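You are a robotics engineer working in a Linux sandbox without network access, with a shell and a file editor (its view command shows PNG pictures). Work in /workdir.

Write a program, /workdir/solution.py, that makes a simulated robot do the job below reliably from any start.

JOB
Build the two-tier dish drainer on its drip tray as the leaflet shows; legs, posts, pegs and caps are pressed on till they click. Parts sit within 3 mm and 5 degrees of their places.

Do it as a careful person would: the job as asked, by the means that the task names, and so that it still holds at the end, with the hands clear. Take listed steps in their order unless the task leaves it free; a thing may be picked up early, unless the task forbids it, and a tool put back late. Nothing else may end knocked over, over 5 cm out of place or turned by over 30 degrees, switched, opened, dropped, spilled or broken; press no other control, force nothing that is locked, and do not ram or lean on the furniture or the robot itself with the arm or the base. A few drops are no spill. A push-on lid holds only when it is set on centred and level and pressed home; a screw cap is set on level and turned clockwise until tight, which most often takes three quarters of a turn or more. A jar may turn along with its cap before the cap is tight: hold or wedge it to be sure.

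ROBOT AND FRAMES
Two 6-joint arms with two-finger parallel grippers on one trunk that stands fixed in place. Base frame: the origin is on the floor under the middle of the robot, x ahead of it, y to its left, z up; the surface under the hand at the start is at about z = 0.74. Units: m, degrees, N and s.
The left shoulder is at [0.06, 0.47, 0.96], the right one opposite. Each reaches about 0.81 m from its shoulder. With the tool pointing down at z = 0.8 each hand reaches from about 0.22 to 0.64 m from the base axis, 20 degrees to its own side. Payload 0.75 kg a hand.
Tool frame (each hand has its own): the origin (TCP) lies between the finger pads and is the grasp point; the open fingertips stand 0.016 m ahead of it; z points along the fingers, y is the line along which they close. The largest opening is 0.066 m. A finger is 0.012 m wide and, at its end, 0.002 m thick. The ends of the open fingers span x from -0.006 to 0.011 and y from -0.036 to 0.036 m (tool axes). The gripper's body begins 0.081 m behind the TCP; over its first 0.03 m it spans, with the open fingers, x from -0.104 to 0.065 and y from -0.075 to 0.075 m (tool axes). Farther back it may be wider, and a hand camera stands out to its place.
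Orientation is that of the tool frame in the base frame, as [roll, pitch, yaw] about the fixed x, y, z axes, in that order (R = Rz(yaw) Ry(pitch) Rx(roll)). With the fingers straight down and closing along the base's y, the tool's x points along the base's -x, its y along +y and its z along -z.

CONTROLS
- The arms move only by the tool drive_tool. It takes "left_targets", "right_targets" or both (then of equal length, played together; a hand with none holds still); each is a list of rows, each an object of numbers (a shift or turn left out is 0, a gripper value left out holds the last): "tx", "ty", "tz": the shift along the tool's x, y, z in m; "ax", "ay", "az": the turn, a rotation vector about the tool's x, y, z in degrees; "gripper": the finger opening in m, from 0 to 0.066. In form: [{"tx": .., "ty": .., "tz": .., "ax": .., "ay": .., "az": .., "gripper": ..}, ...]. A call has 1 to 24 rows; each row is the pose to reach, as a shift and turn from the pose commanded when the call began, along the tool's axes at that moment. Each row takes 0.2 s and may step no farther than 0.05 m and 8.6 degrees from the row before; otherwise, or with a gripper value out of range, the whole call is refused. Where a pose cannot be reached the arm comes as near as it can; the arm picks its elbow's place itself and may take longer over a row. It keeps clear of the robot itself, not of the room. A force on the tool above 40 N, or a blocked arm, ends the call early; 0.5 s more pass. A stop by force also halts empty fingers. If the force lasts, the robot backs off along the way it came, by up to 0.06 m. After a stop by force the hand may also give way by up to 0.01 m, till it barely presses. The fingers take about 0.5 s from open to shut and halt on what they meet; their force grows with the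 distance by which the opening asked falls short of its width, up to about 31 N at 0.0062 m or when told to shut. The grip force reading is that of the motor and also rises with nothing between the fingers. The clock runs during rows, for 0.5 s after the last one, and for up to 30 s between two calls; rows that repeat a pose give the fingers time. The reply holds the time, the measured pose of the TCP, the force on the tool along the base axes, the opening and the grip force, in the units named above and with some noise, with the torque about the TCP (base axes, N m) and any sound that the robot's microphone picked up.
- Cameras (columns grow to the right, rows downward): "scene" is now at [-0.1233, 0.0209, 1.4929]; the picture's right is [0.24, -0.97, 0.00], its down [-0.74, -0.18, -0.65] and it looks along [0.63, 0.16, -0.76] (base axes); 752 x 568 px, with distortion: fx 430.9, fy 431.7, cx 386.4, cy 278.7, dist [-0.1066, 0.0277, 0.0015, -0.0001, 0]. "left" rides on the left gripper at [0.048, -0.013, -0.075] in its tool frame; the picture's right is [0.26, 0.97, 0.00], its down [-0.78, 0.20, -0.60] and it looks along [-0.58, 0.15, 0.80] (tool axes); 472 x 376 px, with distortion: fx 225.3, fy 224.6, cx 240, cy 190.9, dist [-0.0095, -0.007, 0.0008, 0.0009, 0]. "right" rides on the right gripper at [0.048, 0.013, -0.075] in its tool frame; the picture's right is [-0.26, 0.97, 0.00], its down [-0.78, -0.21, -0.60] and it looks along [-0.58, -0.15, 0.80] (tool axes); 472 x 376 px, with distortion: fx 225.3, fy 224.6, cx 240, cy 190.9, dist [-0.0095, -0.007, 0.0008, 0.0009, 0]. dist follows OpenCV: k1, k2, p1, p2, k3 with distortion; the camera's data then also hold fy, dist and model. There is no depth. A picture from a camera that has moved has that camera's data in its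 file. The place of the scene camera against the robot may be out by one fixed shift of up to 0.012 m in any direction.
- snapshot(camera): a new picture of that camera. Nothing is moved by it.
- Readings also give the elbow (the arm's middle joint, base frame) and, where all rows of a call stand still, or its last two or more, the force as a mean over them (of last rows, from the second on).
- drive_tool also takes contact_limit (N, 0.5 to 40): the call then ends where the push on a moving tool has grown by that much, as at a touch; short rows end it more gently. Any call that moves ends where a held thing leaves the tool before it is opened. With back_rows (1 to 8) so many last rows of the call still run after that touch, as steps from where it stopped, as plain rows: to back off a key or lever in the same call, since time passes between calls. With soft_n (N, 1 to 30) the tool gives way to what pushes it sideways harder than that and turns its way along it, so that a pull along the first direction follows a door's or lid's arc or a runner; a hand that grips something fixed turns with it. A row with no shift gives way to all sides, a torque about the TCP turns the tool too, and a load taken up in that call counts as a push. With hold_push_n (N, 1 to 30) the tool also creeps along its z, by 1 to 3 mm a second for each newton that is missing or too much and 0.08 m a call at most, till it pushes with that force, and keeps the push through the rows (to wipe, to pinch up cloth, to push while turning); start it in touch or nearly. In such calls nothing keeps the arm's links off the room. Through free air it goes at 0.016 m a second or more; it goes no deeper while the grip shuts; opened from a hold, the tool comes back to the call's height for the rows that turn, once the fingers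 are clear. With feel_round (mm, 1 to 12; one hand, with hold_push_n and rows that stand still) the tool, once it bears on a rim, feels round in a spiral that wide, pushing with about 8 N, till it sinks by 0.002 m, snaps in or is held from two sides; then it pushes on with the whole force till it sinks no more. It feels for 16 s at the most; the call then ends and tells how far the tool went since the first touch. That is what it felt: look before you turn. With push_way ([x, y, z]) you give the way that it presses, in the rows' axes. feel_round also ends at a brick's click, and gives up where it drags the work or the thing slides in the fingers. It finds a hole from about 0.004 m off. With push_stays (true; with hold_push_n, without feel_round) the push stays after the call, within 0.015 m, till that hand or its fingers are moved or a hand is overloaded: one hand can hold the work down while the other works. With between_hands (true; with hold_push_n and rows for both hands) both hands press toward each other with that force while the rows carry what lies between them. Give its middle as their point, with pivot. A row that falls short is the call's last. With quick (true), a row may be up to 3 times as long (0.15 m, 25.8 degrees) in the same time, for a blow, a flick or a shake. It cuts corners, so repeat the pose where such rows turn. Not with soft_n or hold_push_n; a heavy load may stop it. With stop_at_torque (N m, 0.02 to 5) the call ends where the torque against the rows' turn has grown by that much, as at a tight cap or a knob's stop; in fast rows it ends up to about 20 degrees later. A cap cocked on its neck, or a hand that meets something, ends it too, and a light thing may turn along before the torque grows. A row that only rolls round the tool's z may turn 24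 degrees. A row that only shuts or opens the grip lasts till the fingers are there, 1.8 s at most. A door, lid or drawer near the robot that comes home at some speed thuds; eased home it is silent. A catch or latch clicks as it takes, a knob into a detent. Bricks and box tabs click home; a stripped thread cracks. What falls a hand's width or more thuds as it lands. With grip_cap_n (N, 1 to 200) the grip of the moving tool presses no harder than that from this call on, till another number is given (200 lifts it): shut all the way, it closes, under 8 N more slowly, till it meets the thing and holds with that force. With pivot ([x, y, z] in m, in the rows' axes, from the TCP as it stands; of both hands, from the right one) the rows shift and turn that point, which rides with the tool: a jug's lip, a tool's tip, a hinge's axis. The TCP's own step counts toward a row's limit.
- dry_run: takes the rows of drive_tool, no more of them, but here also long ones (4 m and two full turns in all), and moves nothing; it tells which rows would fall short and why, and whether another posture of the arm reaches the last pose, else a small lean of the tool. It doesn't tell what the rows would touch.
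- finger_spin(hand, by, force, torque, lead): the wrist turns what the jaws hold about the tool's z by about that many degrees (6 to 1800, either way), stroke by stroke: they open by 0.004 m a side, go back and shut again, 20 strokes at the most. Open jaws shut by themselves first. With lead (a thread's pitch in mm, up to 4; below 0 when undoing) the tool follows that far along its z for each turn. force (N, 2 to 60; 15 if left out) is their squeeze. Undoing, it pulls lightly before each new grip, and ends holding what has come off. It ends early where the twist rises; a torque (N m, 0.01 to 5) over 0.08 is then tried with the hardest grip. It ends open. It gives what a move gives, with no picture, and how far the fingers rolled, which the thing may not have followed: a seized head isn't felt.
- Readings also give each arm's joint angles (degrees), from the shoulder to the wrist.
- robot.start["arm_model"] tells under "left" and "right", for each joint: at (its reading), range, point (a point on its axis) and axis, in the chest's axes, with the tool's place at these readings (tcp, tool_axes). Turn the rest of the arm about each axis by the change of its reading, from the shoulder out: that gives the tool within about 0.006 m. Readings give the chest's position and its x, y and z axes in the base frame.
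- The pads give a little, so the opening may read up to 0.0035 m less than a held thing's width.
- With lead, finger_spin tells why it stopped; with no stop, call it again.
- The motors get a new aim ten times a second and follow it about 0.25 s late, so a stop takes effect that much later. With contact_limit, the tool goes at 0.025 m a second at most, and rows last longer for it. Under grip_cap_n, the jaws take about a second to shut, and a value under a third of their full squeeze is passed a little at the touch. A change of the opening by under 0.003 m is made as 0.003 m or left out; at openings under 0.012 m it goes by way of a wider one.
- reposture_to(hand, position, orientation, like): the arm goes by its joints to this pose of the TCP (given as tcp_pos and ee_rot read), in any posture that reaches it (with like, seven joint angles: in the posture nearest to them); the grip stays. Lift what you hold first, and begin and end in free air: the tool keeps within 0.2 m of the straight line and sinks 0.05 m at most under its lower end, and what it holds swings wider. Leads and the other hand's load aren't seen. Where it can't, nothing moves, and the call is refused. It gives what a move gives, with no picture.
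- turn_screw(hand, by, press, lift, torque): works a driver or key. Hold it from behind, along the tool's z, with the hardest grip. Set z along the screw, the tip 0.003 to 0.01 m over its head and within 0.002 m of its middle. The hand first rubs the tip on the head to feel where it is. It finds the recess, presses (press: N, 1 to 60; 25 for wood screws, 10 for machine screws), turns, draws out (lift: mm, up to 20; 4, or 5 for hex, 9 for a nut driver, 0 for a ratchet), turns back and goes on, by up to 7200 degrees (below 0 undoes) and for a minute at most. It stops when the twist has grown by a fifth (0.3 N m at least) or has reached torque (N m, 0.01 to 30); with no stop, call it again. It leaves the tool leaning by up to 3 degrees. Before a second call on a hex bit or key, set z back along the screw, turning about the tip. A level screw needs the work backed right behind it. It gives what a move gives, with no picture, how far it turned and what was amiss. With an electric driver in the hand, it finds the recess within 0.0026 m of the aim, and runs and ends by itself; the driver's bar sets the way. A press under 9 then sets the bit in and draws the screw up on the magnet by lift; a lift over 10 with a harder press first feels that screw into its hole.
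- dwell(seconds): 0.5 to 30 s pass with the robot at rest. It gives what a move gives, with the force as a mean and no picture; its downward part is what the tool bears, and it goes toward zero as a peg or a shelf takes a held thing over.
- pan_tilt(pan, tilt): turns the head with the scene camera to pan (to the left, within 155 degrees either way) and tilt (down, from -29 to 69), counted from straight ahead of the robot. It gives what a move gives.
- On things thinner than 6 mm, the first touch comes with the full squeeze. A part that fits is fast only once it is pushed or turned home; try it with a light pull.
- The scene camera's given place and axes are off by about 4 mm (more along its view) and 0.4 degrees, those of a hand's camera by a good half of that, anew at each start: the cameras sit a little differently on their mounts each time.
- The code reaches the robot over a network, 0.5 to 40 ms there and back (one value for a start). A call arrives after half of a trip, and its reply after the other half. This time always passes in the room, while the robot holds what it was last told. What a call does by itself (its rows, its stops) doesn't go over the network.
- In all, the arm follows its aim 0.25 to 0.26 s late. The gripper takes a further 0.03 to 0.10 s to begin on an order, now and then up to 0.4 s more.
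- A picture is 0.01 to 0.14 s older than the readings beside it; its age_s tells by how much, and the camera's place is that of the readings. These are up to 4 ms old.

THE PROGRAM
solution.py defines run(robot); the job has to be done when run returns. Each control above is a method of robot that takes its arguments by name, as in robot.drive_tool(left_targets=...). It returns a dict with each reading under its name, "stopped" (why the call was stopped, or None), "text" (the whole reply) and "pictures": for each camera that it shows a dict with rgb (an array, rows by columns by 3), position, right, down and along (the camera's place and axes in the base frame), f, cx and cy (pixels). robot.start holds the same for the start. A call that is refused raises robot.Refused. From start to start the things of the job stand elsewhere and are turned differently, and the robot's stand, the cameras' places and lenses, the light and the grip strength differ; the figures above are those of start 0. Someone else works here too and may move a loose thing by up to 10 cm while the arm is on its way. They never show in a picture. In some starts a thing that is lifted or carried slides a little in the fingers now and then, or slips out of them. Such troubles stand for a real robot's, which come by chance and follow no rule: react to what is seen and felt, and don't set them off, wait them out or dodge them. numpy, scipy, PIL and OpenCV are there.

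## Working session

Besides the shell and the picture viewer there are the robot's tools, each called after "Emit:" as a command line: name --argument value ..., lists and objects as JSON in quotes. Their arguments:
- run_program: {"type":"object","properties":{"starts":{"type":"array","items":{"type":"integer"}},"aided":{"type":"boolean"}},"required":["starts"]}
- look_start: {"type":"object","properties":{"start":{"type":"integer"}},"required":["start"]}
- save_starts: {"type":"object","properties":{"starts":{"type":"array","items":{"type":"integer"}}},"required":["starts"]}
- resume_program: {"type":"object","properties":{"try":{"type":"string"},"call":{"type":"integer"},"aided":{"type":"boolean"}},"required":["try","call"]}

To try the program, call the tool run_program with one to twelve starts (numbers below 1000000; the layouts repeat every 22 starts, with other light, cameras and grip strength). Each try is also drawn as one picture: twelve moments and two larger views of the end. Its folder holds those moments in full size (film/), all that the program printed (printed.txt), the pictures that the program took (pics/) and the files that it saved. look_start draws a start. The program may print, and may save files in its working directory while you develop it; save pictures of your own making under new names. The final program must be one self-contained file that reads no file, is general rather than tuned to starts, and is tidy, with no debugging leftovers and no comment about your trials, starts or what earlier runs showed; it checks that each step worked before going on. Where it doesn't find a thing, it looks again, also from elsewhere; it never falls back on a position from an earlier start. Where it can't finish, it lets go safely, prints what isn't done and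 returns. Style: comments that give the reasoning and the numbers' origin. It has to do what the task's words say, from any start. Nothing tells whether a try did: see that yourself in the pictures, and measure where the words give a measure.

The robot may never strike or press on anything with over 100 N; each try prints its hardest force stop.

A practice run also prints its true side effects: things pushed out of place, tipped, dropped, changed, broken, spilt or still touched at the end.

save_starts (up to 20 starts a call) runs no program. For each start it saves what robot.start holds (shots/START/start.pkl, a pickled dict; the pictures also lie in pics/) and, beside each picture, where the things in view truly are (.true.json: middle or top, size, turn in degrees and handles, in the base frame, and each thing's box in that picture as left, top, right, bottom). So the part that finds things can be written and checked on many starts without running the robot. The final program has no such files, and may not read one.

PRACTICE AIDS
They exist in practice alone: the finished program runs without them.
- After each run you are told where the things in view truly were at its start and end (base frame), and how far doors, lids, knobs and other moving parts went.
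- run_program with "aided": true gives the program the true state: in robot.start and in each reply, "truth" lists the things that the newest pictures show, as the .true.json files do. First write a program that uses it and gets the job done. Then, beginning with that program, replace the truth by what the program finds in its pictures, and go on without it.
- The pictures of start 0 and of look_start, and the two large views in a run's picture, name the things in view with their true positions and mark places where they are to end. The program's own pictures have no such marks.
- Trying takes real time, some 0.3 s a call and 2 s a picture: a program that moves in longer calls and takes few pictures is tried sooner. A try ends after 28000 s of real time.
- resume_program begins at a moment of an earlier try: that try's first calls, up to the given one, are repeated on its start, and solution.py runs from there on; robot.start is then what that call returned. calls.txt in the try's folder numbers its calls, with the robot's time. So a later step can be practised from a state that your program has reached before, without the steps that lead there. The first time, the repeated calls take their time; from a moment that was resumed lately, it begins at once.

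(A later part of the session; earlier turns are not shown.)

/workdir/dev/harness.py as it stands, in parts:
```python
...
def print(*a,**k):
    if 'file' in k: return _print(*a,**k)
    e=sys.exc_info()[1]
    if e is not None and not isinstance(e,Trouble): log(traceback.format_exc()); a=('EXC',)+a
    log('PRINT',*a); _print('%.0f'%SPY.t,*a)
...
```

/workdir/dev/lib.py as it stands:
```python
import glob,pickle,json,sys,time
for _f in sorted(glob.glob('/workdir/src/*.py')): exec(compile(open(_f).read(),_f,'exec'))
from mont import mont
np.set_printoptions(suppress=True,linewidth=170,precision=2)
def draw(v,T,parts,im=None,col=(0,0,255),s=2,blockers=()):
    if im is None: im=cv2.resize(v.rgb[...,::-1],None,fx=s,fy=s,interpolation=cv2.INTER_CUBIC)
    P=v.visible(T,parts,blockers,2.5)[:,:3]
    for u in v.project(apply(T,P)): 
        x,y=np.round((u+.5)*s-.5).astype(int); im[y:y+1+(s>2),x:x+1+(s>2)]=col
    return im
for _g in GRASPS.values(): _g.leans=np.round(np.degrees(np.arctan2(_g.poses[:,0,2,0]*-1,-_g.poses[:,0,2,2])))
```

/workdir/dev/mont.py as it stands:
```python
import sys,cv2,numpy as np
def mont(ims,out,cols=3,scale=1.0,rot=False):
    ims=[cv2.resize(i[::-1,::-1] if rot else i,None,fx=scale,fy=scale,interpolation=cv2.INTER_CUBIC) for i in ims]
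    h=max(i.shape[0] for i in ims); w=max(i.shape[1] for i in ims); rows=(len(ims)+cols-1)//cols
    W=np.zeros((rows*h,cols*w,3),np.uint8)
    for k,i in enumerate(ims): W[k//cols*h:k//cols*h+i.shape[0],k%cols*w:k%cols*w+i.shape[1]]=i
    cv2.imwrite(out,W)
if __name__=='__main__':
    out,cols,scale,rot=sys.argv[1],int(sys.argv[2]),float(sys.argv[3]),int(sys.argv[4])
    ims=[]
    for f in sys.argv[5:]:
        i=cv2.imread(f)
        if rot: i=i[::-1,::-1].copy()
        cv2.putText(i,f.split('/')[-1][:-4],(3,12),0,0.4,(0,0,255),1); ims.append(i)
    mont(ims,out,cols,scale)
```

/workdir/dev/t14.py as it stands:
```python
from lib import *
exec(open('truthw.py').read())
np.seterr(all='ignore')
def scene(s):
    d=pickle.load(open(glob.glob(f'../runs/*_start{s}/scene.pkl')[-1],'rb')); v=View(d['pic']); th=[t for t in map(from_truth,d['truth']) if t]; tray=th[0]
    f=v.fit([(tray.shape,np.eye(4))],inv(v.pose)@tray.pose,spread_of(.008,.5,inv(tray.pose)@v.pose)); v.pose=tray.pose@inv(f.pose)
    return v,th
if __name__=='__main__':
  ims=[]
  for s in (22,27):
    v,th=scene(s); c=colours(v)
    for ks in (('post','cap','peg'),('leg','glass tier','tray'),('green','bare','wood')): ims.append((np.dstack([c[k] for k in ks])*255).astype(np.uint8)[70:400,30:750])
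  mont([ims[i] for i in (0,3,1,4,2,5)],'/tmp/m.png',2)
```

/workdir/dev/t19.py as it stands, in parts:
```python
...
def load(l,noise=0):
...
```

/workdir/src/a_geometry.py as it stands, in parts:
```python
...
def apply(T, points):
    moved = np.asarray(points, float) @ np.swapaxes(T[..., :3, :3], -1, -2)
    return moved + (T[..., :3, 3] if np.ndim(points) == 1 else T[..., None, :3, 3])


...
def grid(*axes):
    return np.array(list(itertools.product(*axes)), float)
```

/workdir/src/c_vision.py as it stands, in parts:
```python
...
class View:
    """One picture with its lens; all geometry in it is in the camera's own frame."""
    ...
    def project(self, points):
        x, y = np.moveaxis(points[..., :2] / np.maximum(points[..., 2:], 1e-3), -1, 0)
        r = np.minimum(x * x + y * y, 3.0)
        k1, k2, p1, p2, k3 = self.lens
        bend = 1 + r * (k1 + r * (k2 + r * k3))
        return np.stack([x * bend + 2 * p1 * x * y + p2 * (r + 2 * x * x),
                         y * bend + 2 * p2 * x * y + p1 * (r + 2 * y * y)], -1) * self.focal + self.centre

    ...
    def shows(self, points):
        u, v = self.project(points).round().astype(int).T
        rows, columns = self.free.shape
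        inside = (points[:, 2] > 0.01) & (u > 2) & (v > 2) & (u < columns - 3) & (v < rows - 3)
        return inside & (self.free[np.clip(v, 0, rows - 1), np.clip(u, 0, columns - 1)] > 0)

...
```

```bash
cd /workdir; cat src/g_grasps.py src/i_plans.py; cat dev/t44.py
```

```text
# ---------------------------------------------------------------- grasps

PAD = np.array([4.7, 0, 10]) * MM   # the middle of a fingertip's pad, in the tool's frame
CLEAR = 8 * MM                      # the fingers open this much wider than what they take
HOVER = 0.035                       # grasps and seats are approached from this far above


class Grasps:
    """The ways to hold one kind of part, from rows (point, orientation, how far out on the pads, width, cost, firm).

    poses[k, v]: the tool in the part's frame. The variants v of a grasp k are the same thing
    to the part, by its symmetry, so one may be used to pick it and another to put it down.
    Only firm grasps serve to press a part on.
    """

    def __init__(self, kind, rows, spins):
        points, R, outs, widths, costs, firm = (np.array(column) for column in zip(*rows))
        poses = pose(points * MM, R) @ pose(-PAD - outs[:, None] * MM * UP)
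        hands = (hand_points(min(width * MM + CLEAR, WIDE), False) for width in widths)
        clear = np.array([(SHAPES[kind].distance(apply(T, hand)) > need - 1 * MM).all()
                          for T, (hand, need) in zip(poses, hands)])
        self.spins = pose(R=turn("z", spins))
        self.poses = self.spins @ poses[clear, None]
        self.widths, self.costs, self.firm, self.points = widths[clear] * MM, costs[clear], firm[clear], points[clear]

    def like(self, k):
        """Which grasps differ from this one by less than 10 mm and 10 degrees."""
        turns = to_six(inv(self.poses[k, 0]) @ self.poses[:, 0])[:, 3:]
        return (length(self.points - self.points[k]) < 10) & (length(turns) < 10 * DEG)


def leaning(yaw, lean):
    """The tool's orientation from above. A positive lean lowers the side of the hand that the camera is on."""
    return turn("z", yaw) @ turn("y", -lean) @ DOWN


def round_grasps(kind, heights, width, ends):
    """Across the axis at these heights (mm), from any side and at any lean.

    Held by the very tips, a part can be had from a little farther off and nearer the table. One that
    lies far out or in a corner may have to be taken by one of its `ends` (height, width), or end to end.
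    """
    leans = [0, 12, 24, 32, 38, 42, 45, 48, 52, 58, 66, 78, 90]
    leans += [180 - lean for lean in leans[5:-1]]

    def across(height, width, lean, out, cost):
        end_on = np.interp(abs(lean + 27), (8, 28), (1, 0))   # at this lean the camera sees the part from its end
        cost += (min(abs(lean), 90) / 60) ** 2 + 0.4 * out + end_on * height / 100
        return (0, 0, height), leaning(0, lean), out, width, cost, out == 0

    rows = [across(height, width, lean, out, 0.3 * i) for i, height in enumerate(heights)
            for lean in leans + [-lean for lean in leans[1:]] for out in ((0,) if -60 < lean < 0 else (0, 3.5))]
    rows += [across(*end, sign * (90 + side * slant), 3.5, 3)
             for end, side in zip(ends, (1, -1)) for slant in (0, 20, 35, 45, 52) for sign in (1, -1)]
    tall = SHAPES[kind].high[2] / MM
    if tall * MM + CLEAR < WIDE:
        rows += [((0, 0, tall / 2), turn("x", side) @ DOWN, 0, tall, 6, False) for side in (90, -90)]
    return Grasps(kind, rows, np.arange(0, 360, 10))


def tier_grasps(kind):
    """Pinching a wall, rib or stud, with any lean in its plane; the nearer the middle, the better.

    Beyond 40 degrees the camera gets so low that the tier's wall hides the drainer from it.
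    """
    holds = [((WALL_X, 0, 18), 90, 3.2), ((0, WALL_Y, 18), 0, 3.2)]
    if kind == "plate tier":
        holds += [((x, 0, 15), 90, 2.9) for x in (0, 22, 44, 66, 88)]
    else:
        holds += [((0, 0, 15.5), yaw, 8.8) for yaw in range(0, 180, 20)] + [((PEG_PITCH, 0, 15.5), 90, 8.8)]
    return Grasps(kind, [(point, leaning(yaw + flip, lean), 0, width,
                          length(np.array(point[:2])) / 30 + (lean / 50) ** 2 + max(lean - 40, 0) / 5, True)
                         for point, yaw, width in holds for flip in (0, 180)
                         for lean in (-36, -24, -12, 0, 12, 24, 32, 40, 46, 54)], np.array([0, 180]))


GRASPS = {row[0]: round_grasps(*row) for row in (
    ("leg", [19], 20.7, [(7, 20.7), (25, 20.7)]), ("post", [75, 50], 20.7, [(8, 20.7), (88, 20.7)]),
    ("peg", [30], 20.2, [(7, 22.5), (56, 16.5)]), ("cap", [10.5], 24.1, []), ("cup", [72, 45], 54.4, [(12, 49)]))}
GRASPS.update({kind: tier_grasps(kind) for kind in ("plate tier", "glass tier")})


def over_table(tools, openings):
    """How much more room the hand has over the table than it needs."""
    up, room = tools[:, 2, :3], []
    for corners, apart in ((np.vstack(FINGER), openings / 2), (np.vstack(BODY), 0)):
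        lowest = up[:, ::2] @ corners[:, ::2].T - np.abs(up[:, 1:2] * corners[:, 1]) - needed(corners)
        room.append(lowest.min(1) - np.abs(up[:, 1]) * apart)
    return np.minimum(*room) + tools[:, 2, 3] - TABLE


def rate(arm, world, tools, widths, pressing=False, give=0):
    """The cost of closing or opening the fingers at these tool poses; infinite where it cannot be done.

    Without a world, only the table and the arm's reach count. A plan is made without `give` and
    carried out with it, since a close look shifts things by a millimetre or two.
    """
    openings = np.broadcast_to(np.minimum(widths + CLEAR, WIDE), len(tools))
    least = 12 * (over_table(tools, openings) + give * 3 * MM)   # the table's height is well known
    costs, chosen = np.full(len(tools), np.inf), np.nonzero(least > 0)[0]
    q = arm.joints(shifted(tools[chosen], np.array([0, 0.4, 1.1])[:, None, None] * HOVER * UP))
    room = arm.room(q, give).min(0)
    if pressing:   # the shoulder's aim must be able to go on beyond the seat
        room = np.minimum(room, JOINT_HIGH[1] - 3 + give - q[0, :, 1] + arm.errors[1])
    chosen, q, room = chosen[room > 0], q[:, room > 0], room[room > 0]
    least = np.minimum(least[chosen], 0.02)
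    for opening, postures in itertools.product(np.unique(openings), q if world else ()):
        left = (least > 0) & (openings[chosen] == opening)
        if left.any():
            slack = world.slack(arm, postures[left], opening, table=False) + give * 2 * MM
            least[left] = np.minimum(least[left], slack)
    costs[chosen] = np.where(least > 0, 4 / (room + 1) + 6 * MM / (np.abs(least) + 1.5 * MM), np.inf)
    return costs


def options(arm, world, kind, T, pressing=False):
    """Costs [grasp, variant] of holding a part of this kind that is at pose T."""
    grasps = GRASPS[kind]
    shape = grasps.poses.shape[:2]
    if length(T[:2, 3] - arm.origin[:2]) > 0.76 + SHAPES[kind].high.max():
        return np.full(shape, np.inf)
    costs = rate(arm, world, (T @ grasps.poses).reshape(-1, 4, 4), np.repeat(grasps.widths, shape[1]), pressing)
    return np.where(grasps.firm[:, None] | (not pressing), costs.reshape(shape), np.inf)
# ---------------------------------------------------------------- planning

def seats(points, z):
    return [pose(np.array([x, y, z]) * MM) for x, y in points]


RACK = CORNERS + (RACK_X, 0)
LOWER_Z = STUD_SEAT + LEG_RISE
UPPER_Z = LOWER_Z + TIER_RISE + POST_RISE
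# The leaflet's steps 2 to 8, each with its seats in the tray's frame.
STEPS = {
    "leg": seats(RACK, STUD_SEAT), "plate tier": seats([(RACK_X, 0)], LOWER_Z), "cup": seats([(RING_X, 0)], TRAY_FLOOR),
    "post": seats(RACK, LOWER_Z + TIER_RISE), "glass tier": seats([(RACK_X, 0)], UPPER_Z),
    "peg": seats([(RACK_X + k * PEG_PITCH, 0) for k in (-1, 0, 1)], UPPER_Z + PEG_SEAT),
    "cap": seats(RACK, UPPER_Z + TIER_RISE + 0.8),
}
PRESSED = ("leg", "post", "peg", "cap")
ENTRY = 12.6 * MM   # spigots, and the cup's ring, rise this far over their seats
AWKWARD = 3.8   # a grasp that costs this much has a millimetre or a few degrees to spare
REGRASP = 6.0   # what it costs to put a part down and take it anew, against about 3 for a fair grasp


def holds(arms, world, kind, T, pressing=False):
    """The cost of each hold (an arm with a grasp) on a part at T."""
    return np.concatenate([options(arm, world, kind, T, pressing).min(1) for arm in arms])


def free_places(world, kind, ways=None):
    """[(cost, pose)] for resting a part on the open table; the more room round it, the cheaper."""
    ways = np.concatenate(attitudes(kind, 30 if is_round(kind) else 15)) if ways is None else ways
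    pitch, least = (0.05, 0.025) if is_round(kind) else (0.03, 0.01)
    spots = grid(np.arange(0.28, 0.65, pitch), np.arange(-0.6, 0.61, pitch), [0])
    places = []
    for R in ways:
        T = shifted(at_rest(kind, R), spots)
        points = apply(T, SKINS[kind][::1 if is_round(kind) else 3])
        flat = points.reshape(-1, 3)
        room = (world.distance(flat) * world.clutter.over_wood(flat)).reshape(points.shape[:2]).min(1)
        # A standing post falls over easily, a lying cap or cup rolls, and near the table's edge it may roll off.
        shaky = kind == "post" if R[2, 2] > 0.9 else kind in ("cap", "cup")
        risks = 3 * shaky + is_round(kind) * 0.06 / (spots[:, 0] - EDGE)
        places += [(0.04 / r + risk, P) for r, risk, P in zip(room, risks, T) if r > least]
    return places


class Transfer:
    """Finds the ways to bring a loose thing somewhere else, if need be by way of places on the table."""

    def __init__(self, arms, world, thing):
        self.arms, self.world, self.thing, self.grasps = arms, world.without(thing), thing, GRASPS[thing.kind]
        self.own = np.concatenate([self.grasps.costs + arm.mishaps[thing.kind] for arm in arms])
        self.first = self.own + holds(arms, self.world, thing.kind, thing.pose)

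    def hold(self, h):
        return self.arms[h // len(self.grasps.costs)], h % len(self.grasps.costs)

    def aside(self, future, helps=lambda thing: True):
        """One move to a place where the thing `helps` and is easy to take again in the `future` world, or None."""
        kind, own = self.thing.kind, np.tile(self.grasps.costs - self.grasps.costs.min(), len(self.arms))
        both = self.world.plus(t for t in future.without(self.thing).things if t not in self.world.things)
        rated = []
        for cost, T in free_places(both, kind) if np.isfinite(self.first.min()) else ():
            rough = holds(self.arms, None, kind, T)
            cost += length(T[:2, 3] - self.thing.pose[:2, 3]) + (self.first + rough).min() + (own + rough).min()
            rated.append((cost, T))
        for _, T in sorted(rated, key=lambda r: r[0])[:20]:
            costs = self.first + holds(self.arms, self.world, kind, T)
            if np.isfinite(costs.min()) and (own + holds(self.arms, both, kind, T)).min() < AWKWARD - 0.5:
                if helps(Thing(kind, T)):
                    return [(*self.hold(np.argmin(costs)), T)]
        return None

    def twist(self):
        """(arm, two tool poses in the thing's frame, width) that turn a lying thing toward a hand, or None.

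        Far out the hand has to lean outward, and cannot take what lies across its way. Wide jaws
        that close askew turn the thing some way, and the hand then turns it on by some more.
        """
        thing, best = self.thing, (np.inf, None)
        if abs(thing.pose[2, 2]) > 0.5:
            return None
        across = self.grasps.poses[self.grasps.widths == self.grasps.widths[0]]
        grasps = inv(pose(thing.middle)) @ thing.pose @ across.reshape(-1, 4, 4)
        for arm, side, skew, more in itertools.product(self.arms, (1, -1), range(10, 61, 10), (25, 12)):
            first, second = (pose(thing.middle, turn("z", side * by)) @ grasps for by in (skew, skew + more))
            width = min((self.grasps.widths[0] + 0.03 * np.sin(skew * DEG)) / np.cos(skew * DEG), WIDE)
            costs = rate(arm, self.world.plus([thing]), first, width) + rate(arm, self.world, second, width)
            for narrower in np.arange(self.grasps.widths[0], width, 0.012):   # the jaws must not take in a wall too
                costs[np.isfinite(costs)] += 0.01 * rate(arm, self.world, first[np.isfinite(costs)], narrower)
            after = second[0] @ inv(self.grasps.poses[0, 0])
            if self.world.distance(apply(after, SKINS[thing.kind])).min() < 0:
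                continue
            if np.isfinite(costs.min()):   # best if it can then be taken; else the more it points to the arm, the better
                askew = abs(wrap(heading(after[:3, 2]) - heading(thing.middle - arm.origin), 180))
                costs += min(holds(self.arms, self.world, thing.kind, after).min(), 12 + askew / 10) + (skew - more) / 15
            i = np.argmin(costs)
            if costs[i] < best[0]:
                best = costs[i], (arm, inv(thing.pose) @ np.array([first[i], second[i]]), width)
        return best[1]

    def way(self, last):
        """[(arm, grasp, place)] to end in a hold with the costs `last`, or None; place None is the goal."""
        kind, count = self.thing.kind, len(self.first)
        if not np.isfinite(self.first.min() + last.min()):
            return None
        if (self.first + last).min() < self.first.min() + last.min() + REGRASP:
            return [(*self.hold(np.argmin(self.first + last)), None)]
        places = free_places(self.world, kind)
        rough = np.array([holds(self.arms, None, kind, T) for _, T in places]).reshape(-1, count)
        near = np.array([cost + length(T[:2, 3] - self.thing.pose[:2, 3]) for cost, T in places])
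        # Nodes: start, goal, the holds as first taken, the holds as taken again, the places.
        first, again, rest = np.s_[2:2 + count], np.s_[2 + count:2 + 2 * count], np.s_[2 + 2 * count:]
        costs = np.full((2 + 2 * count + len(places),) * 2, np.inf)
        costs[0, first], costs[first, 1], costs[again, 1] = self.first, last, last
        costs[first, rest] = costs[again, rest] = rough.T + near + REGRASP
        costs[rest, again] = rough + self.own

        def check(i, j):
            if min(i, j) < 2:
                return costs[i, j]
            h, n = (min(i, j) - 2) % count, max(i, j) - 2 - 2 * count
            arm, k = self.hold(h)
            tools = places[n][1] @ self.grasps.poses[k]
            return costs[i, j] - rough[n, h] + rate(arm, self.world, tools, self.grasps.widths[k]).min()

        nodes = cheapest(costs, check) or []
        return [(*self.hold((h - 2) % count), None if n == 1 else places[n - 2 - 2 * count][1])
                for h, n in zip(nodes[1::2], nodes[2::2])]
from lib import *
d=pickle.load(open(sys.argv[1],'rb')); v=View(d['pic']); v.pose=d['pose']; v.free=d['free']; p=colours(v)
rgb=cv2.GaussianBlur(v.rgb.astype(np.float32),(0,0),.5)+12; r,g,b=np.moveaxis(rgb,2,0)
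warm=(r>1.05*g)&(r<1.35*g)&(b<.88*g)&(b>.6*g)&(g>80); ref=np.median(rgb[warm],0); print(warm.mean(),ref)
for n,(x,y) in dict(table=(1100,660),table2=(1200,420),wall=(1100,200),wall2=(1300,100),peg=(935,603),post=(670,435),cap=(996,641),tray=(850,530),green=(300,650),leg=(848,672),leaf=(950,250),plat=(750,900)).items():
    c=rgb[y//2-1:y//2+2,x//2-1:x//2+2].mean((0,1)); q=np.log(c/ref); print(n,c.round(),np.round([q[0]-q[1],q[1],q[2]-q[1]],2))
cv2.imwrite('/tmp/a.png',np.vstack([np.dstack([p['wood'],p['green'],p['peg']]),np.dstack([p['post'],p['cap'],p['leg']])])[:, :]*255)
```

```bash
cd /workdir; ls runs | tail -14; ls shots | tr '\n' ' '; cat src/c_vision.py | sed -n 1,75p; cat dev/lib.py
```

```text
025_start105
025_start106
026_start199
026_start200
026_start205
026_start209
026_start210
026_start212
026_start213
026_start214
026_start215
026_start216
026_start218
026_start219
0 1 10 11 110 111 112 113 114 115 116 117 118 119 12 120 121 122 123 124 125 126 127 128 129 13 14 15 16 17 18 19 2 20 205 21 3 300 301 302 303 304 305 306 307 308 309 310 311 312 313 314 315 316 317 318 319 320 321 322 323 324 325 326 327 328 329 330 331 332 333 334 335 336 337 338 339 340 341 342 343 344 345 346 347 348 349 350 351 352 353 354 355 356 357 358 359 360 361 362 363 364 365 366 367 368 369 370 371 372 373 374 375 376 377 378 4 5 6 7 8 9 # ---------------------------------------------------------------- pictures

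TURN_WEIGHT = 11.0   # ten degrees between two edges' directions count as two pixels between them


class View:
    """One picture with its lens; all geometry in it is in the camera's own frame."""

    def __init__(self, picture):
        self.rgb = np.ascontiguousarray(picture["rgb"], np.uint8)
        self.focal = np.array([picture["f"], picture.get("fy", picture["f"])])
        self.centre = np.array([picture["cx"], picture["cy"]])
        self.lens = np.array(picture.get("dist", np.zeros(5)), float)
        u, _, v = np.linalg.svd(np.array([picture[k] for k in ("right", "down", "along")], float).T)
        self.pose = pose(picture["position"], u @ v)
        self.free = np.ones(self.rgb.shape[:2], np.uint8)
        self.tree = None

    def project(self, points):
        x, y = np.moveaxis(points[..., :2] / np.maximum(points[..., 2:], 1e-3), -1, 0)
        r = np.minimum(x * x + y * y, 3.0)
        k1, k2, p1, p2, k3 = self.lens
        bend = 1 + r * (k1 + r * (k2 + r * k3))
        return np.stack([x * bend + 2 * p1 * x * y + p2 * (r + 2 * x * x),
                         y * bend + 2 * p2 * x * y + p1 * (r + 2 * y * y)], -1) * self.focal + self.centre

    def rays(self, pixels):
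        K = np.array([[self.focal[0], 0, self.centre[0]], [0, self.focal[1], self.centre[1]], [0, 0, 1]])
        xy = cv2.undistortPoints(np.array(pixels, float).reshape(-1, 1, 2), K, self.lens)[:, 0]
        return np.c_[xy, np.ones(len(xy))]

    def on_level(self, pixels, z):
        """Where these pixels lie (base frame) if they are at height z."""
        rays = self.rays(pixels) @ self.pose[:3, :3].T
        return self.pose[:3, 3] + rays * (z - self.pose[2, 3]) / np.minimum(rays[:, 2:], -1e-3)

    def cover(self, points, margin=3):
        """Marks the convex body with these corners as hiding what is behind it."""
        points = points[points[:, 2] > 0.004]
        if len(points) > 2:
            hull = cv2.convexHull(np.clip(self.project(points), -3000, 3000).round().astype(np.int32))
            cv2.fillConvexPoly(self.free, hull, 0)
            cv2.polylines(self.free, [hull], True, 0, 2 * margin)

    def shows(self, points):
        u, v = self.project(points).round().astype(int).T
        rows, columns = self.free.shape
        inside = (points[:, 2] > 0.01) & (u > 2) & (v > 2) & (u < columns - 3) & (v < rows - 3)
        return inside & (self.free[np.clip(v, 0, rows - 1), np.clip(u, 0, columns - 1)] > 0)

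    def find_edges(self):
        """Edge points to a fraction of a pixel, indexed by place and direction."""
        if self.tree is not None:
            return
        # The root lifts the dark tones, in which legs and fingers differ.
        image = cv2.GaussianBlur(255 * (self.rgb.astype(np.float32) / 255) ** 0.75, (0, 0), 0.8)
        gx, gy = (cv2.Scharr(image, cv2.CV_32F, *d) / 32 for d in ((1, 0), (0, 1)))
        xx, xy, yy = (gx * gx).mean(2), (gx * gy).mean(2), (gy * gy).mean(2)
        way = 0.5 * np.arctan2(2 * xy, xx - yy)
        size = np.sqrt(0.5 * (xx + yy + np.hypot(xx - yy, 2 * xy)))
        noise = max(float(np.percentile(size, 25)), 0.35)
        dx, dy = (np.int16(64 * size * f(way)) for f in (np.cos, np.sin))
        v, u = np.nonzero(cv2.Canny(dx, dy, 64 * 2.2 * noise, 64 * 4.5 * noise, L2gradient=True))
        way = way[v, u]
        normal = np.c_[np.cos(way), np.sin(way)]
        before, after = (ndimage.map_coordinates(size, [v + s * normal[:, 1], u + s * normal[:, 0]], order=1)
                         for s in (-1, 1))
        peak = 0.5 * (before - after) / np.minimum(before + after - 2 * size[v, u], -1e-6)
        self.edge_at = np.c_[u, v] + np.clip(peak, -0.7, 0.7)[:, None] * normal
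        brighter = normal[:, 0] * gx[v, u].sum(1) + normal[:, 1] * gy[v, u].sum(1)
        self.edge_normal, self.edge_size = normal * np.where(brighter < 0, -1, 1)[:, None], size[v, u]
        self.tree = cKDTree(np.c_[self.edge_at, TURN_WEIGHT * self.edge_normal])
        # For 16 directions: how near each pixel is to a clear edge of that direction (0 to 1).
        way = np.arctan2(self.edge_normal[:, 1], self.edge_normal[:, 0]) / DEG
        self.near = np.zeros((16,) + self.free.shape, np.float32)
import glob,pickle,json,sys,time
for _f in sorted(glob.glob('/workdir/src/*.py')): exec(compile(open(_f).read(),_f,'exec'))
from mont import mont
np.set_printoptions(suppress=True,linewidth=170,precision=2)
def draw(v,T,parts,im=None,col=(0,0,255),s=2,blockers=()):
    if im is None: im=cv2.resize(v.rgb[...,::-1],None,fx=s,fy=s,interpolation=cv2.INTER_CUBIC)
    P=v.visible(T,parts,blockers,2.5)[:,:3]
    for u in v.project(apply(T,P)): 
        x,y=np.round((u+.5)*s-.5).astype(int); im[y:y+1+(s>2),x:x+1+(s>2)]=col
    return im
for _g in GRASPS.values(): _g.leans=np.round(np.degrees(np.arctan2(_g.poses[:,0,2,0]*-1,-_g.poses[:,0,2,2])))
```

```bash
cd /workdir; ls runs/026_start205 | head -30; ls dev; ls shots/205 shots/205/pics
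```

```text
calls.txt
film
film.png
fit000.jpg
fit000.pkl
fit001.jpg
fit001.pkl
fit002.jpg
fit002.pkl
fit003.jpg
fit003.pkl
fit004.jpg
fit004.pkl
fit005.jpg
fit005.pkl
fit006.jpg
fit006.pkl
fit007.jpg
fit007.pkl
fit008.jpg
fit008.pkl
fit009.jpg
fit009.pkl
fit010.jpg
fit010.pkl
fit011.jpg
fit011.pkl
fit012.jpg
fit012.pkl
fit013.jpg
__pycache__
base.py
build.py
conf.json
dims.py
e_peg.py
e_settle.py
edit.py
exp1.py
exp2.py
exp3.py
fitfinger.py
fitfinger2.py
harness.py
lg.sh
lib.py
models0.py
models1.py
models2.py
mont.py
old_j_hands.py
old_k_job.py
st.py
t1.py
t10.py
t11.py
t12.py
t13.py
t14.py
t15.py
t16.py
t17.py
t18.py
t18b.py
t19.py
t2.py
t20.py
t21.py
t22.py
t22b.py
t23.py
t24.py
t25.py
t26.py
t27.py
t28.py
t29.py
t3.py
t30.py
t31.py
t32.py
t33.py
t4.py
t40.py
t41.py
t42.py
t43.py
t44.py
t45.py
t46.py
t5.py
t6.py
t7.py
t8.py
t9.py
truthw.py
shots/205:
pics
start.pkl

shots/205/pics:
000_left.json
000_left.png
000_left.true.json
000_right.json
000_right.png
000_right.true.json
000_scene.json
000_scene.png
000_scene.true.json
```

```bash
cd /workdir; cat dev/mont.py; grep -l "colours\|Search" dev/t*.py; cat > dev/t47.py <<'E'
from lib import *
ims=[]
for s in map(int,sys.argv[1:]):
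    st=pickle.load(open(f'/workdir/shots/{s}/start.pkl','rb')); v=View(st['pictures']['scene'])
    im=v.rgb[...,::-1].copy()
    for x in (.24,.5,.7,.8,.9,1.0):
        P=np.c_[np.full(60,x),np.linspace(-.9,.9,60),np.full(60,TABLE)]
        u=v.project(apply(inv(v.pose),P)).astype(np.int32)
        cv2.polylines(im,[u],False,(0,0,255),1)
    ims.append(im)
cv2.imwrite('/tmp/a.png',np.vstack([np.hstack(ims[:2]),np.hstack(ims[2:4])]))
E
cd dev; python t47.py 205 0 7 310
```

```text
import sys,cv2,numpy as np
def mont(ims,out,cols=3,scale=1.0,rot=False):
    ims=[cv2.resize(i[::-1,::-1] if rot else i,None,fx=scale,fy=scale,interpolation=cv2.INTER_CUBIC) for i in ims]
    h=max(i.shape[0] for i in ims); w=max(i.shape[1] for i in ims); rows=(len(ims)+cols-1)//cols
    W=np.zeros((rows*h,cols*w,3),np.uint8)
    for k,i in enumerate(ims): W[k//cols*h:k//cols*h+i.shape[0],k%cols*w:k%cols*w+i.shape[1]]=i
    cv2.imwrite(out,W)
if __name__=='__main__':
    out,cols,scale,rot=sys.argv[1],int(sys.argv[2]),float(sys.argv[3]),int(sys.argv[4])
    ims=[]
    for f in sys.argv[5:]:
        i=cv2.imread(f)
        if rot: i=i[::-1,::-1].copy()
        cv2.putText(i,f.split('/')[-1][:-4],(3,12),0,0.4,(0,0,255),1); ims.append(i)
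    mont(ims,out,cols,scale)
dev/t14.py
dev/t16.py
dev/t17.py
dev/t18.py
dev/t18b.py
dev/t19.py
dev/t23.py
dev/t24.py
dev/t40.py
dev/t44.py
```

View /tmp/a.png

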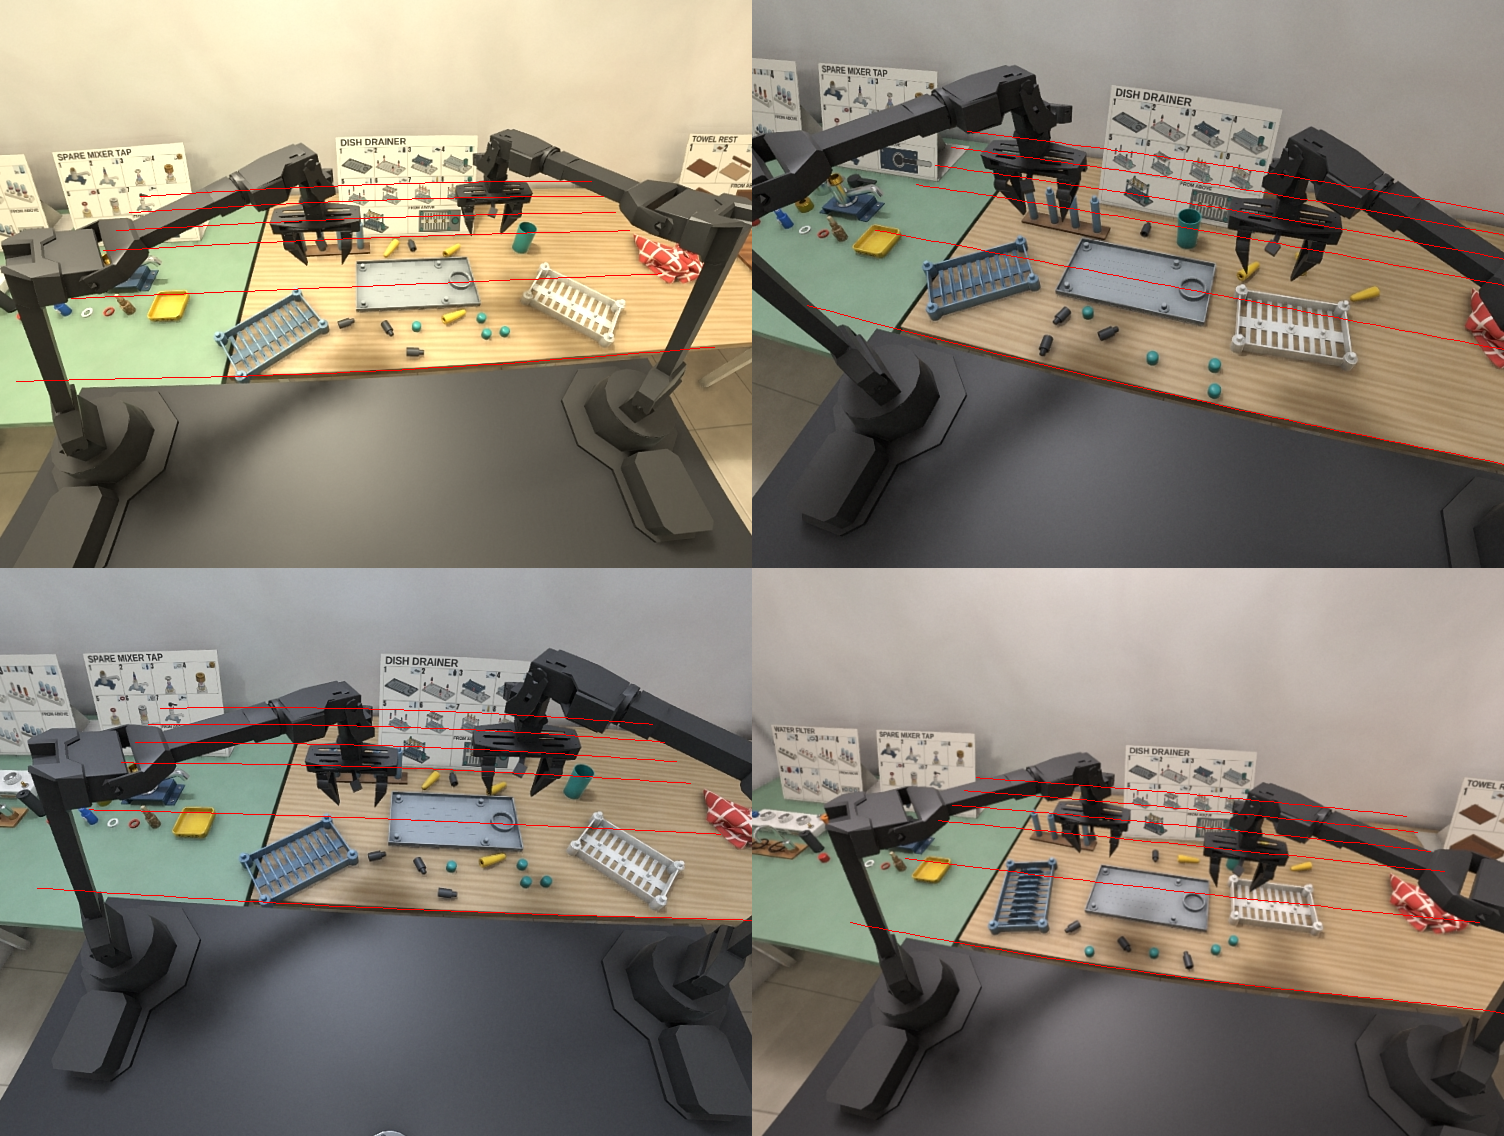

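```bash
cd /workdir/dev; cat > t48.py <<'E'
from lib import *
import os
rows=[]
for s in sorted(map(int,os.listdir('/workdir/shots'))):
    st=pickle.load(open(f'/workdir/shots/{s}/start.pkl','rb'))
    out=[s]
    for cam in ('scene','left','right'):
        v=View(st['pictures'][cam])
        rgb=cv2.GaussianBlur(v.rgb.astype(np.float32),(0,0),.5)+12
        P=grid(np.arange(EDGE+.01,.75,.01),np.arange(-.7,.35,.01),[TABLE]); P=apply(inv(v.pose),P); P=P[v.shows(P)]
        u=v.project(P).round().astype(int); c=rgb[u[:,1],u[:,0]]
        r,g,b=c.T
        warm=(r>1.0*g)&(r<1.4*g)&(b<.92*g)&(b>.55*g)&(g>60)
        m=np.median(c[warm],0) if warm.sum()>10 else np.ones(3)
        R,G,B=np.moveaxis(rgb,2,0)
        w0=(R>1.05*G)&(R<1.35*G)&(B<.88*G)&(B>.6*G)&(G>80); m0=np.median(rgb[w0],0) if w0.mean()>.02 else np.ones(3)
        out+=[warm.mean() if len(c) else 0,m[1],m[0]/m[1],m[2]/m[1],np.abs(np.log(m0/m0[1]/m*m[1])).max()]
    rows.append(out)
rows=np.array(rows)
for k,cam in enumerate(('scene','left','right')):
    a=rows[:,1+5*k:6+5*k]; print(cam); print(np.percentile(a,[0,2,10,50,90,98,100],axis=0))
    print('worst diff',[(int(rows[i,0]),round(a[i,4],2)) for i in np.argsort(-a[:,4])[:8]])
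    print('brightest',[(int(rows[i,0]),int(a[i,1])) for i in np.argsort(-a[:,1])[:8]])
    print('darkest',[(int(rows[i,0]),int(a[i,1])) for i in np.argsort(a[:,1])[:8]])
E
python t48.py; cat t18b.py | head -50
```

```text
scene
[[  0.55 120.89   1.06   0.71   0.  ]
 [  0.62 146.25   1.1    0.74   0.  ]
 [  0.65 156.92   1.12   0.75   0.  ]
 [  0.7  172.32   1.15   0.78   0.01]
 [  0.76 189.42   1.2    0.81   0.02]
 [  0.78 203.52   1.23   0.83   0.06]
 [  0.85 213.8    1.28   0.84   0.13]]
worst diff [(205, np.float64(0.13)), (346, np.float64(0.08)), (122, np.float64(0.06)), (374, np.float64(0.05)), (5, np.float64(0.04)), (111, np.float64(0.03)), (305, np.float64(0.03)), (112, np.float64(0.03))]
brightest [(205, 213), (327, 213), (353, 204), (377, 202), (304, 197), (344, 196), (114, 194), (339, 194)]
darkest [(345, 120), (317, 130), (0, 146), (351, 146), (369, 146), (312, 147), (122, 151), (10, 151)]
left
[[  0.1    1.     1.     0.75   0.  ]
 [  0.14 139.75   1.05   0.76   0.  ]
 [  0.35 154.97   1.11   0.77   0.  ]
 [  0.48 177.28   1.15   0.8    0.01]
 [  0.54 198.01   1.18   0.84   0.01]
 [  0.57 211.76   1.21   0.86   0.12]
 [  0.61 216.57   1.22   1.     0.26]]
worst diff [(12, np.float64(0.26)), (353, np.float64(0.23)), (123, np.float64(0.15)), (309, np.float64(0.07)), (1, np.float64(0.07)), (341, np.float64(0.03)), (2, np.float64(0.02)), (330, np.float64(0.02))]
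brightest [(366, 216), (205, 211), (370, 211), (339, 211), (126, 210), (344, 207), (326, 205), (322, 205)]
darkest [(353, 1), (309, 130), (1, 138), (330, 141), (352, 141), (124, 143), (6, 145), (110, 145)]
right
[[  0.39 134.     1.04   0.72   0.  ]
 [  0.42 145.6    1.08   0.74   0.  ]
 [  0.45 153.99   1.11   0.75   0.  ]
 [  0.52 172.47   1.16   0.79   0.  ]
 [  0.59 190.06   1.2    0.82   0.01]
 [  0.63 199.1    1.22   0.83   0.02]
 [  0.65 210.01   1.28   0.84   0.04]]
worst diff [(337, np.float64(0.04)), (303, np.float64(0.04)), (121, np.float64(0.02)), (316, np.float64(0.02)), (110, np.float64(0.02)), (307, np.float64(0.02)), (351, np.float64(0.02)), (21, np.float64(0.02))]
brightest [(113, 210), (360, 205), (322, 200), (111, 197), (121, 195), (305, 195), (308, 194), (377, 191)]
darkest [(6, 134), (8, 136), (375, 144), (310, 146), (312, 148), (120, 148), (340, 149), (378, 149)]
# worlds for layouts 11..21 from the start pictures (truth + detected pegs), clutter from the picture
from t14 import *
for s in range(11,22):
    d=pickle.load(open(f'../shots/{s}/start.pkl','rb')); v=View(d['pictures']['scene']); th=truth_things(s); tray=[t for t in th if t.kind=='tray'][0]
    class R: start=d
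    for n in ('left','right'):
        a=Arm(R,n); e,w,T=chain(a.q); pts=[np.array([0,0,-.15]),np.zeros(3),e,w,T[:3,3]]
        for p,q in zip(pts,pts[1:]): v.cover(apply(inv(v.pose),np.vstack([p+grid(*[(-.09,.09)]*3),q+grid(*[(-.09,.09)]*3)])+a.origin))
    fr=v.free.copy(); v.free[:]=1
    f=v.fit([(tray.shape,np.eye(4))],inv(v.pose)@tray.pose,spread_of(.008,.5,inv(tray.pose)@v.pose)); v.pose=tray.pose@inv(f.pose)
    S=Search(v)
    for kind,seats in STEPS.items():
        n=len(seats)-sum(t.kind==kind for t in th)
        if n: th+=S.find(kind,n,th)
    v.free[:]=fr; C=Clutter(S,th); print(s,len(th),{k:len(x)-sum(t.kind==k for t in th) for k,x in STEPS.items() if len(x)!=sum(t.kind==k for t in th)})
    th.sort(key=lambda t:t.kind!='tray')
    pickle.dump(([(t.kind,t.pose) for t in th],C.gaps.astype(np.float32),C.bare),open(f'/tmp/w{s%22}.pkl','wb'))
```

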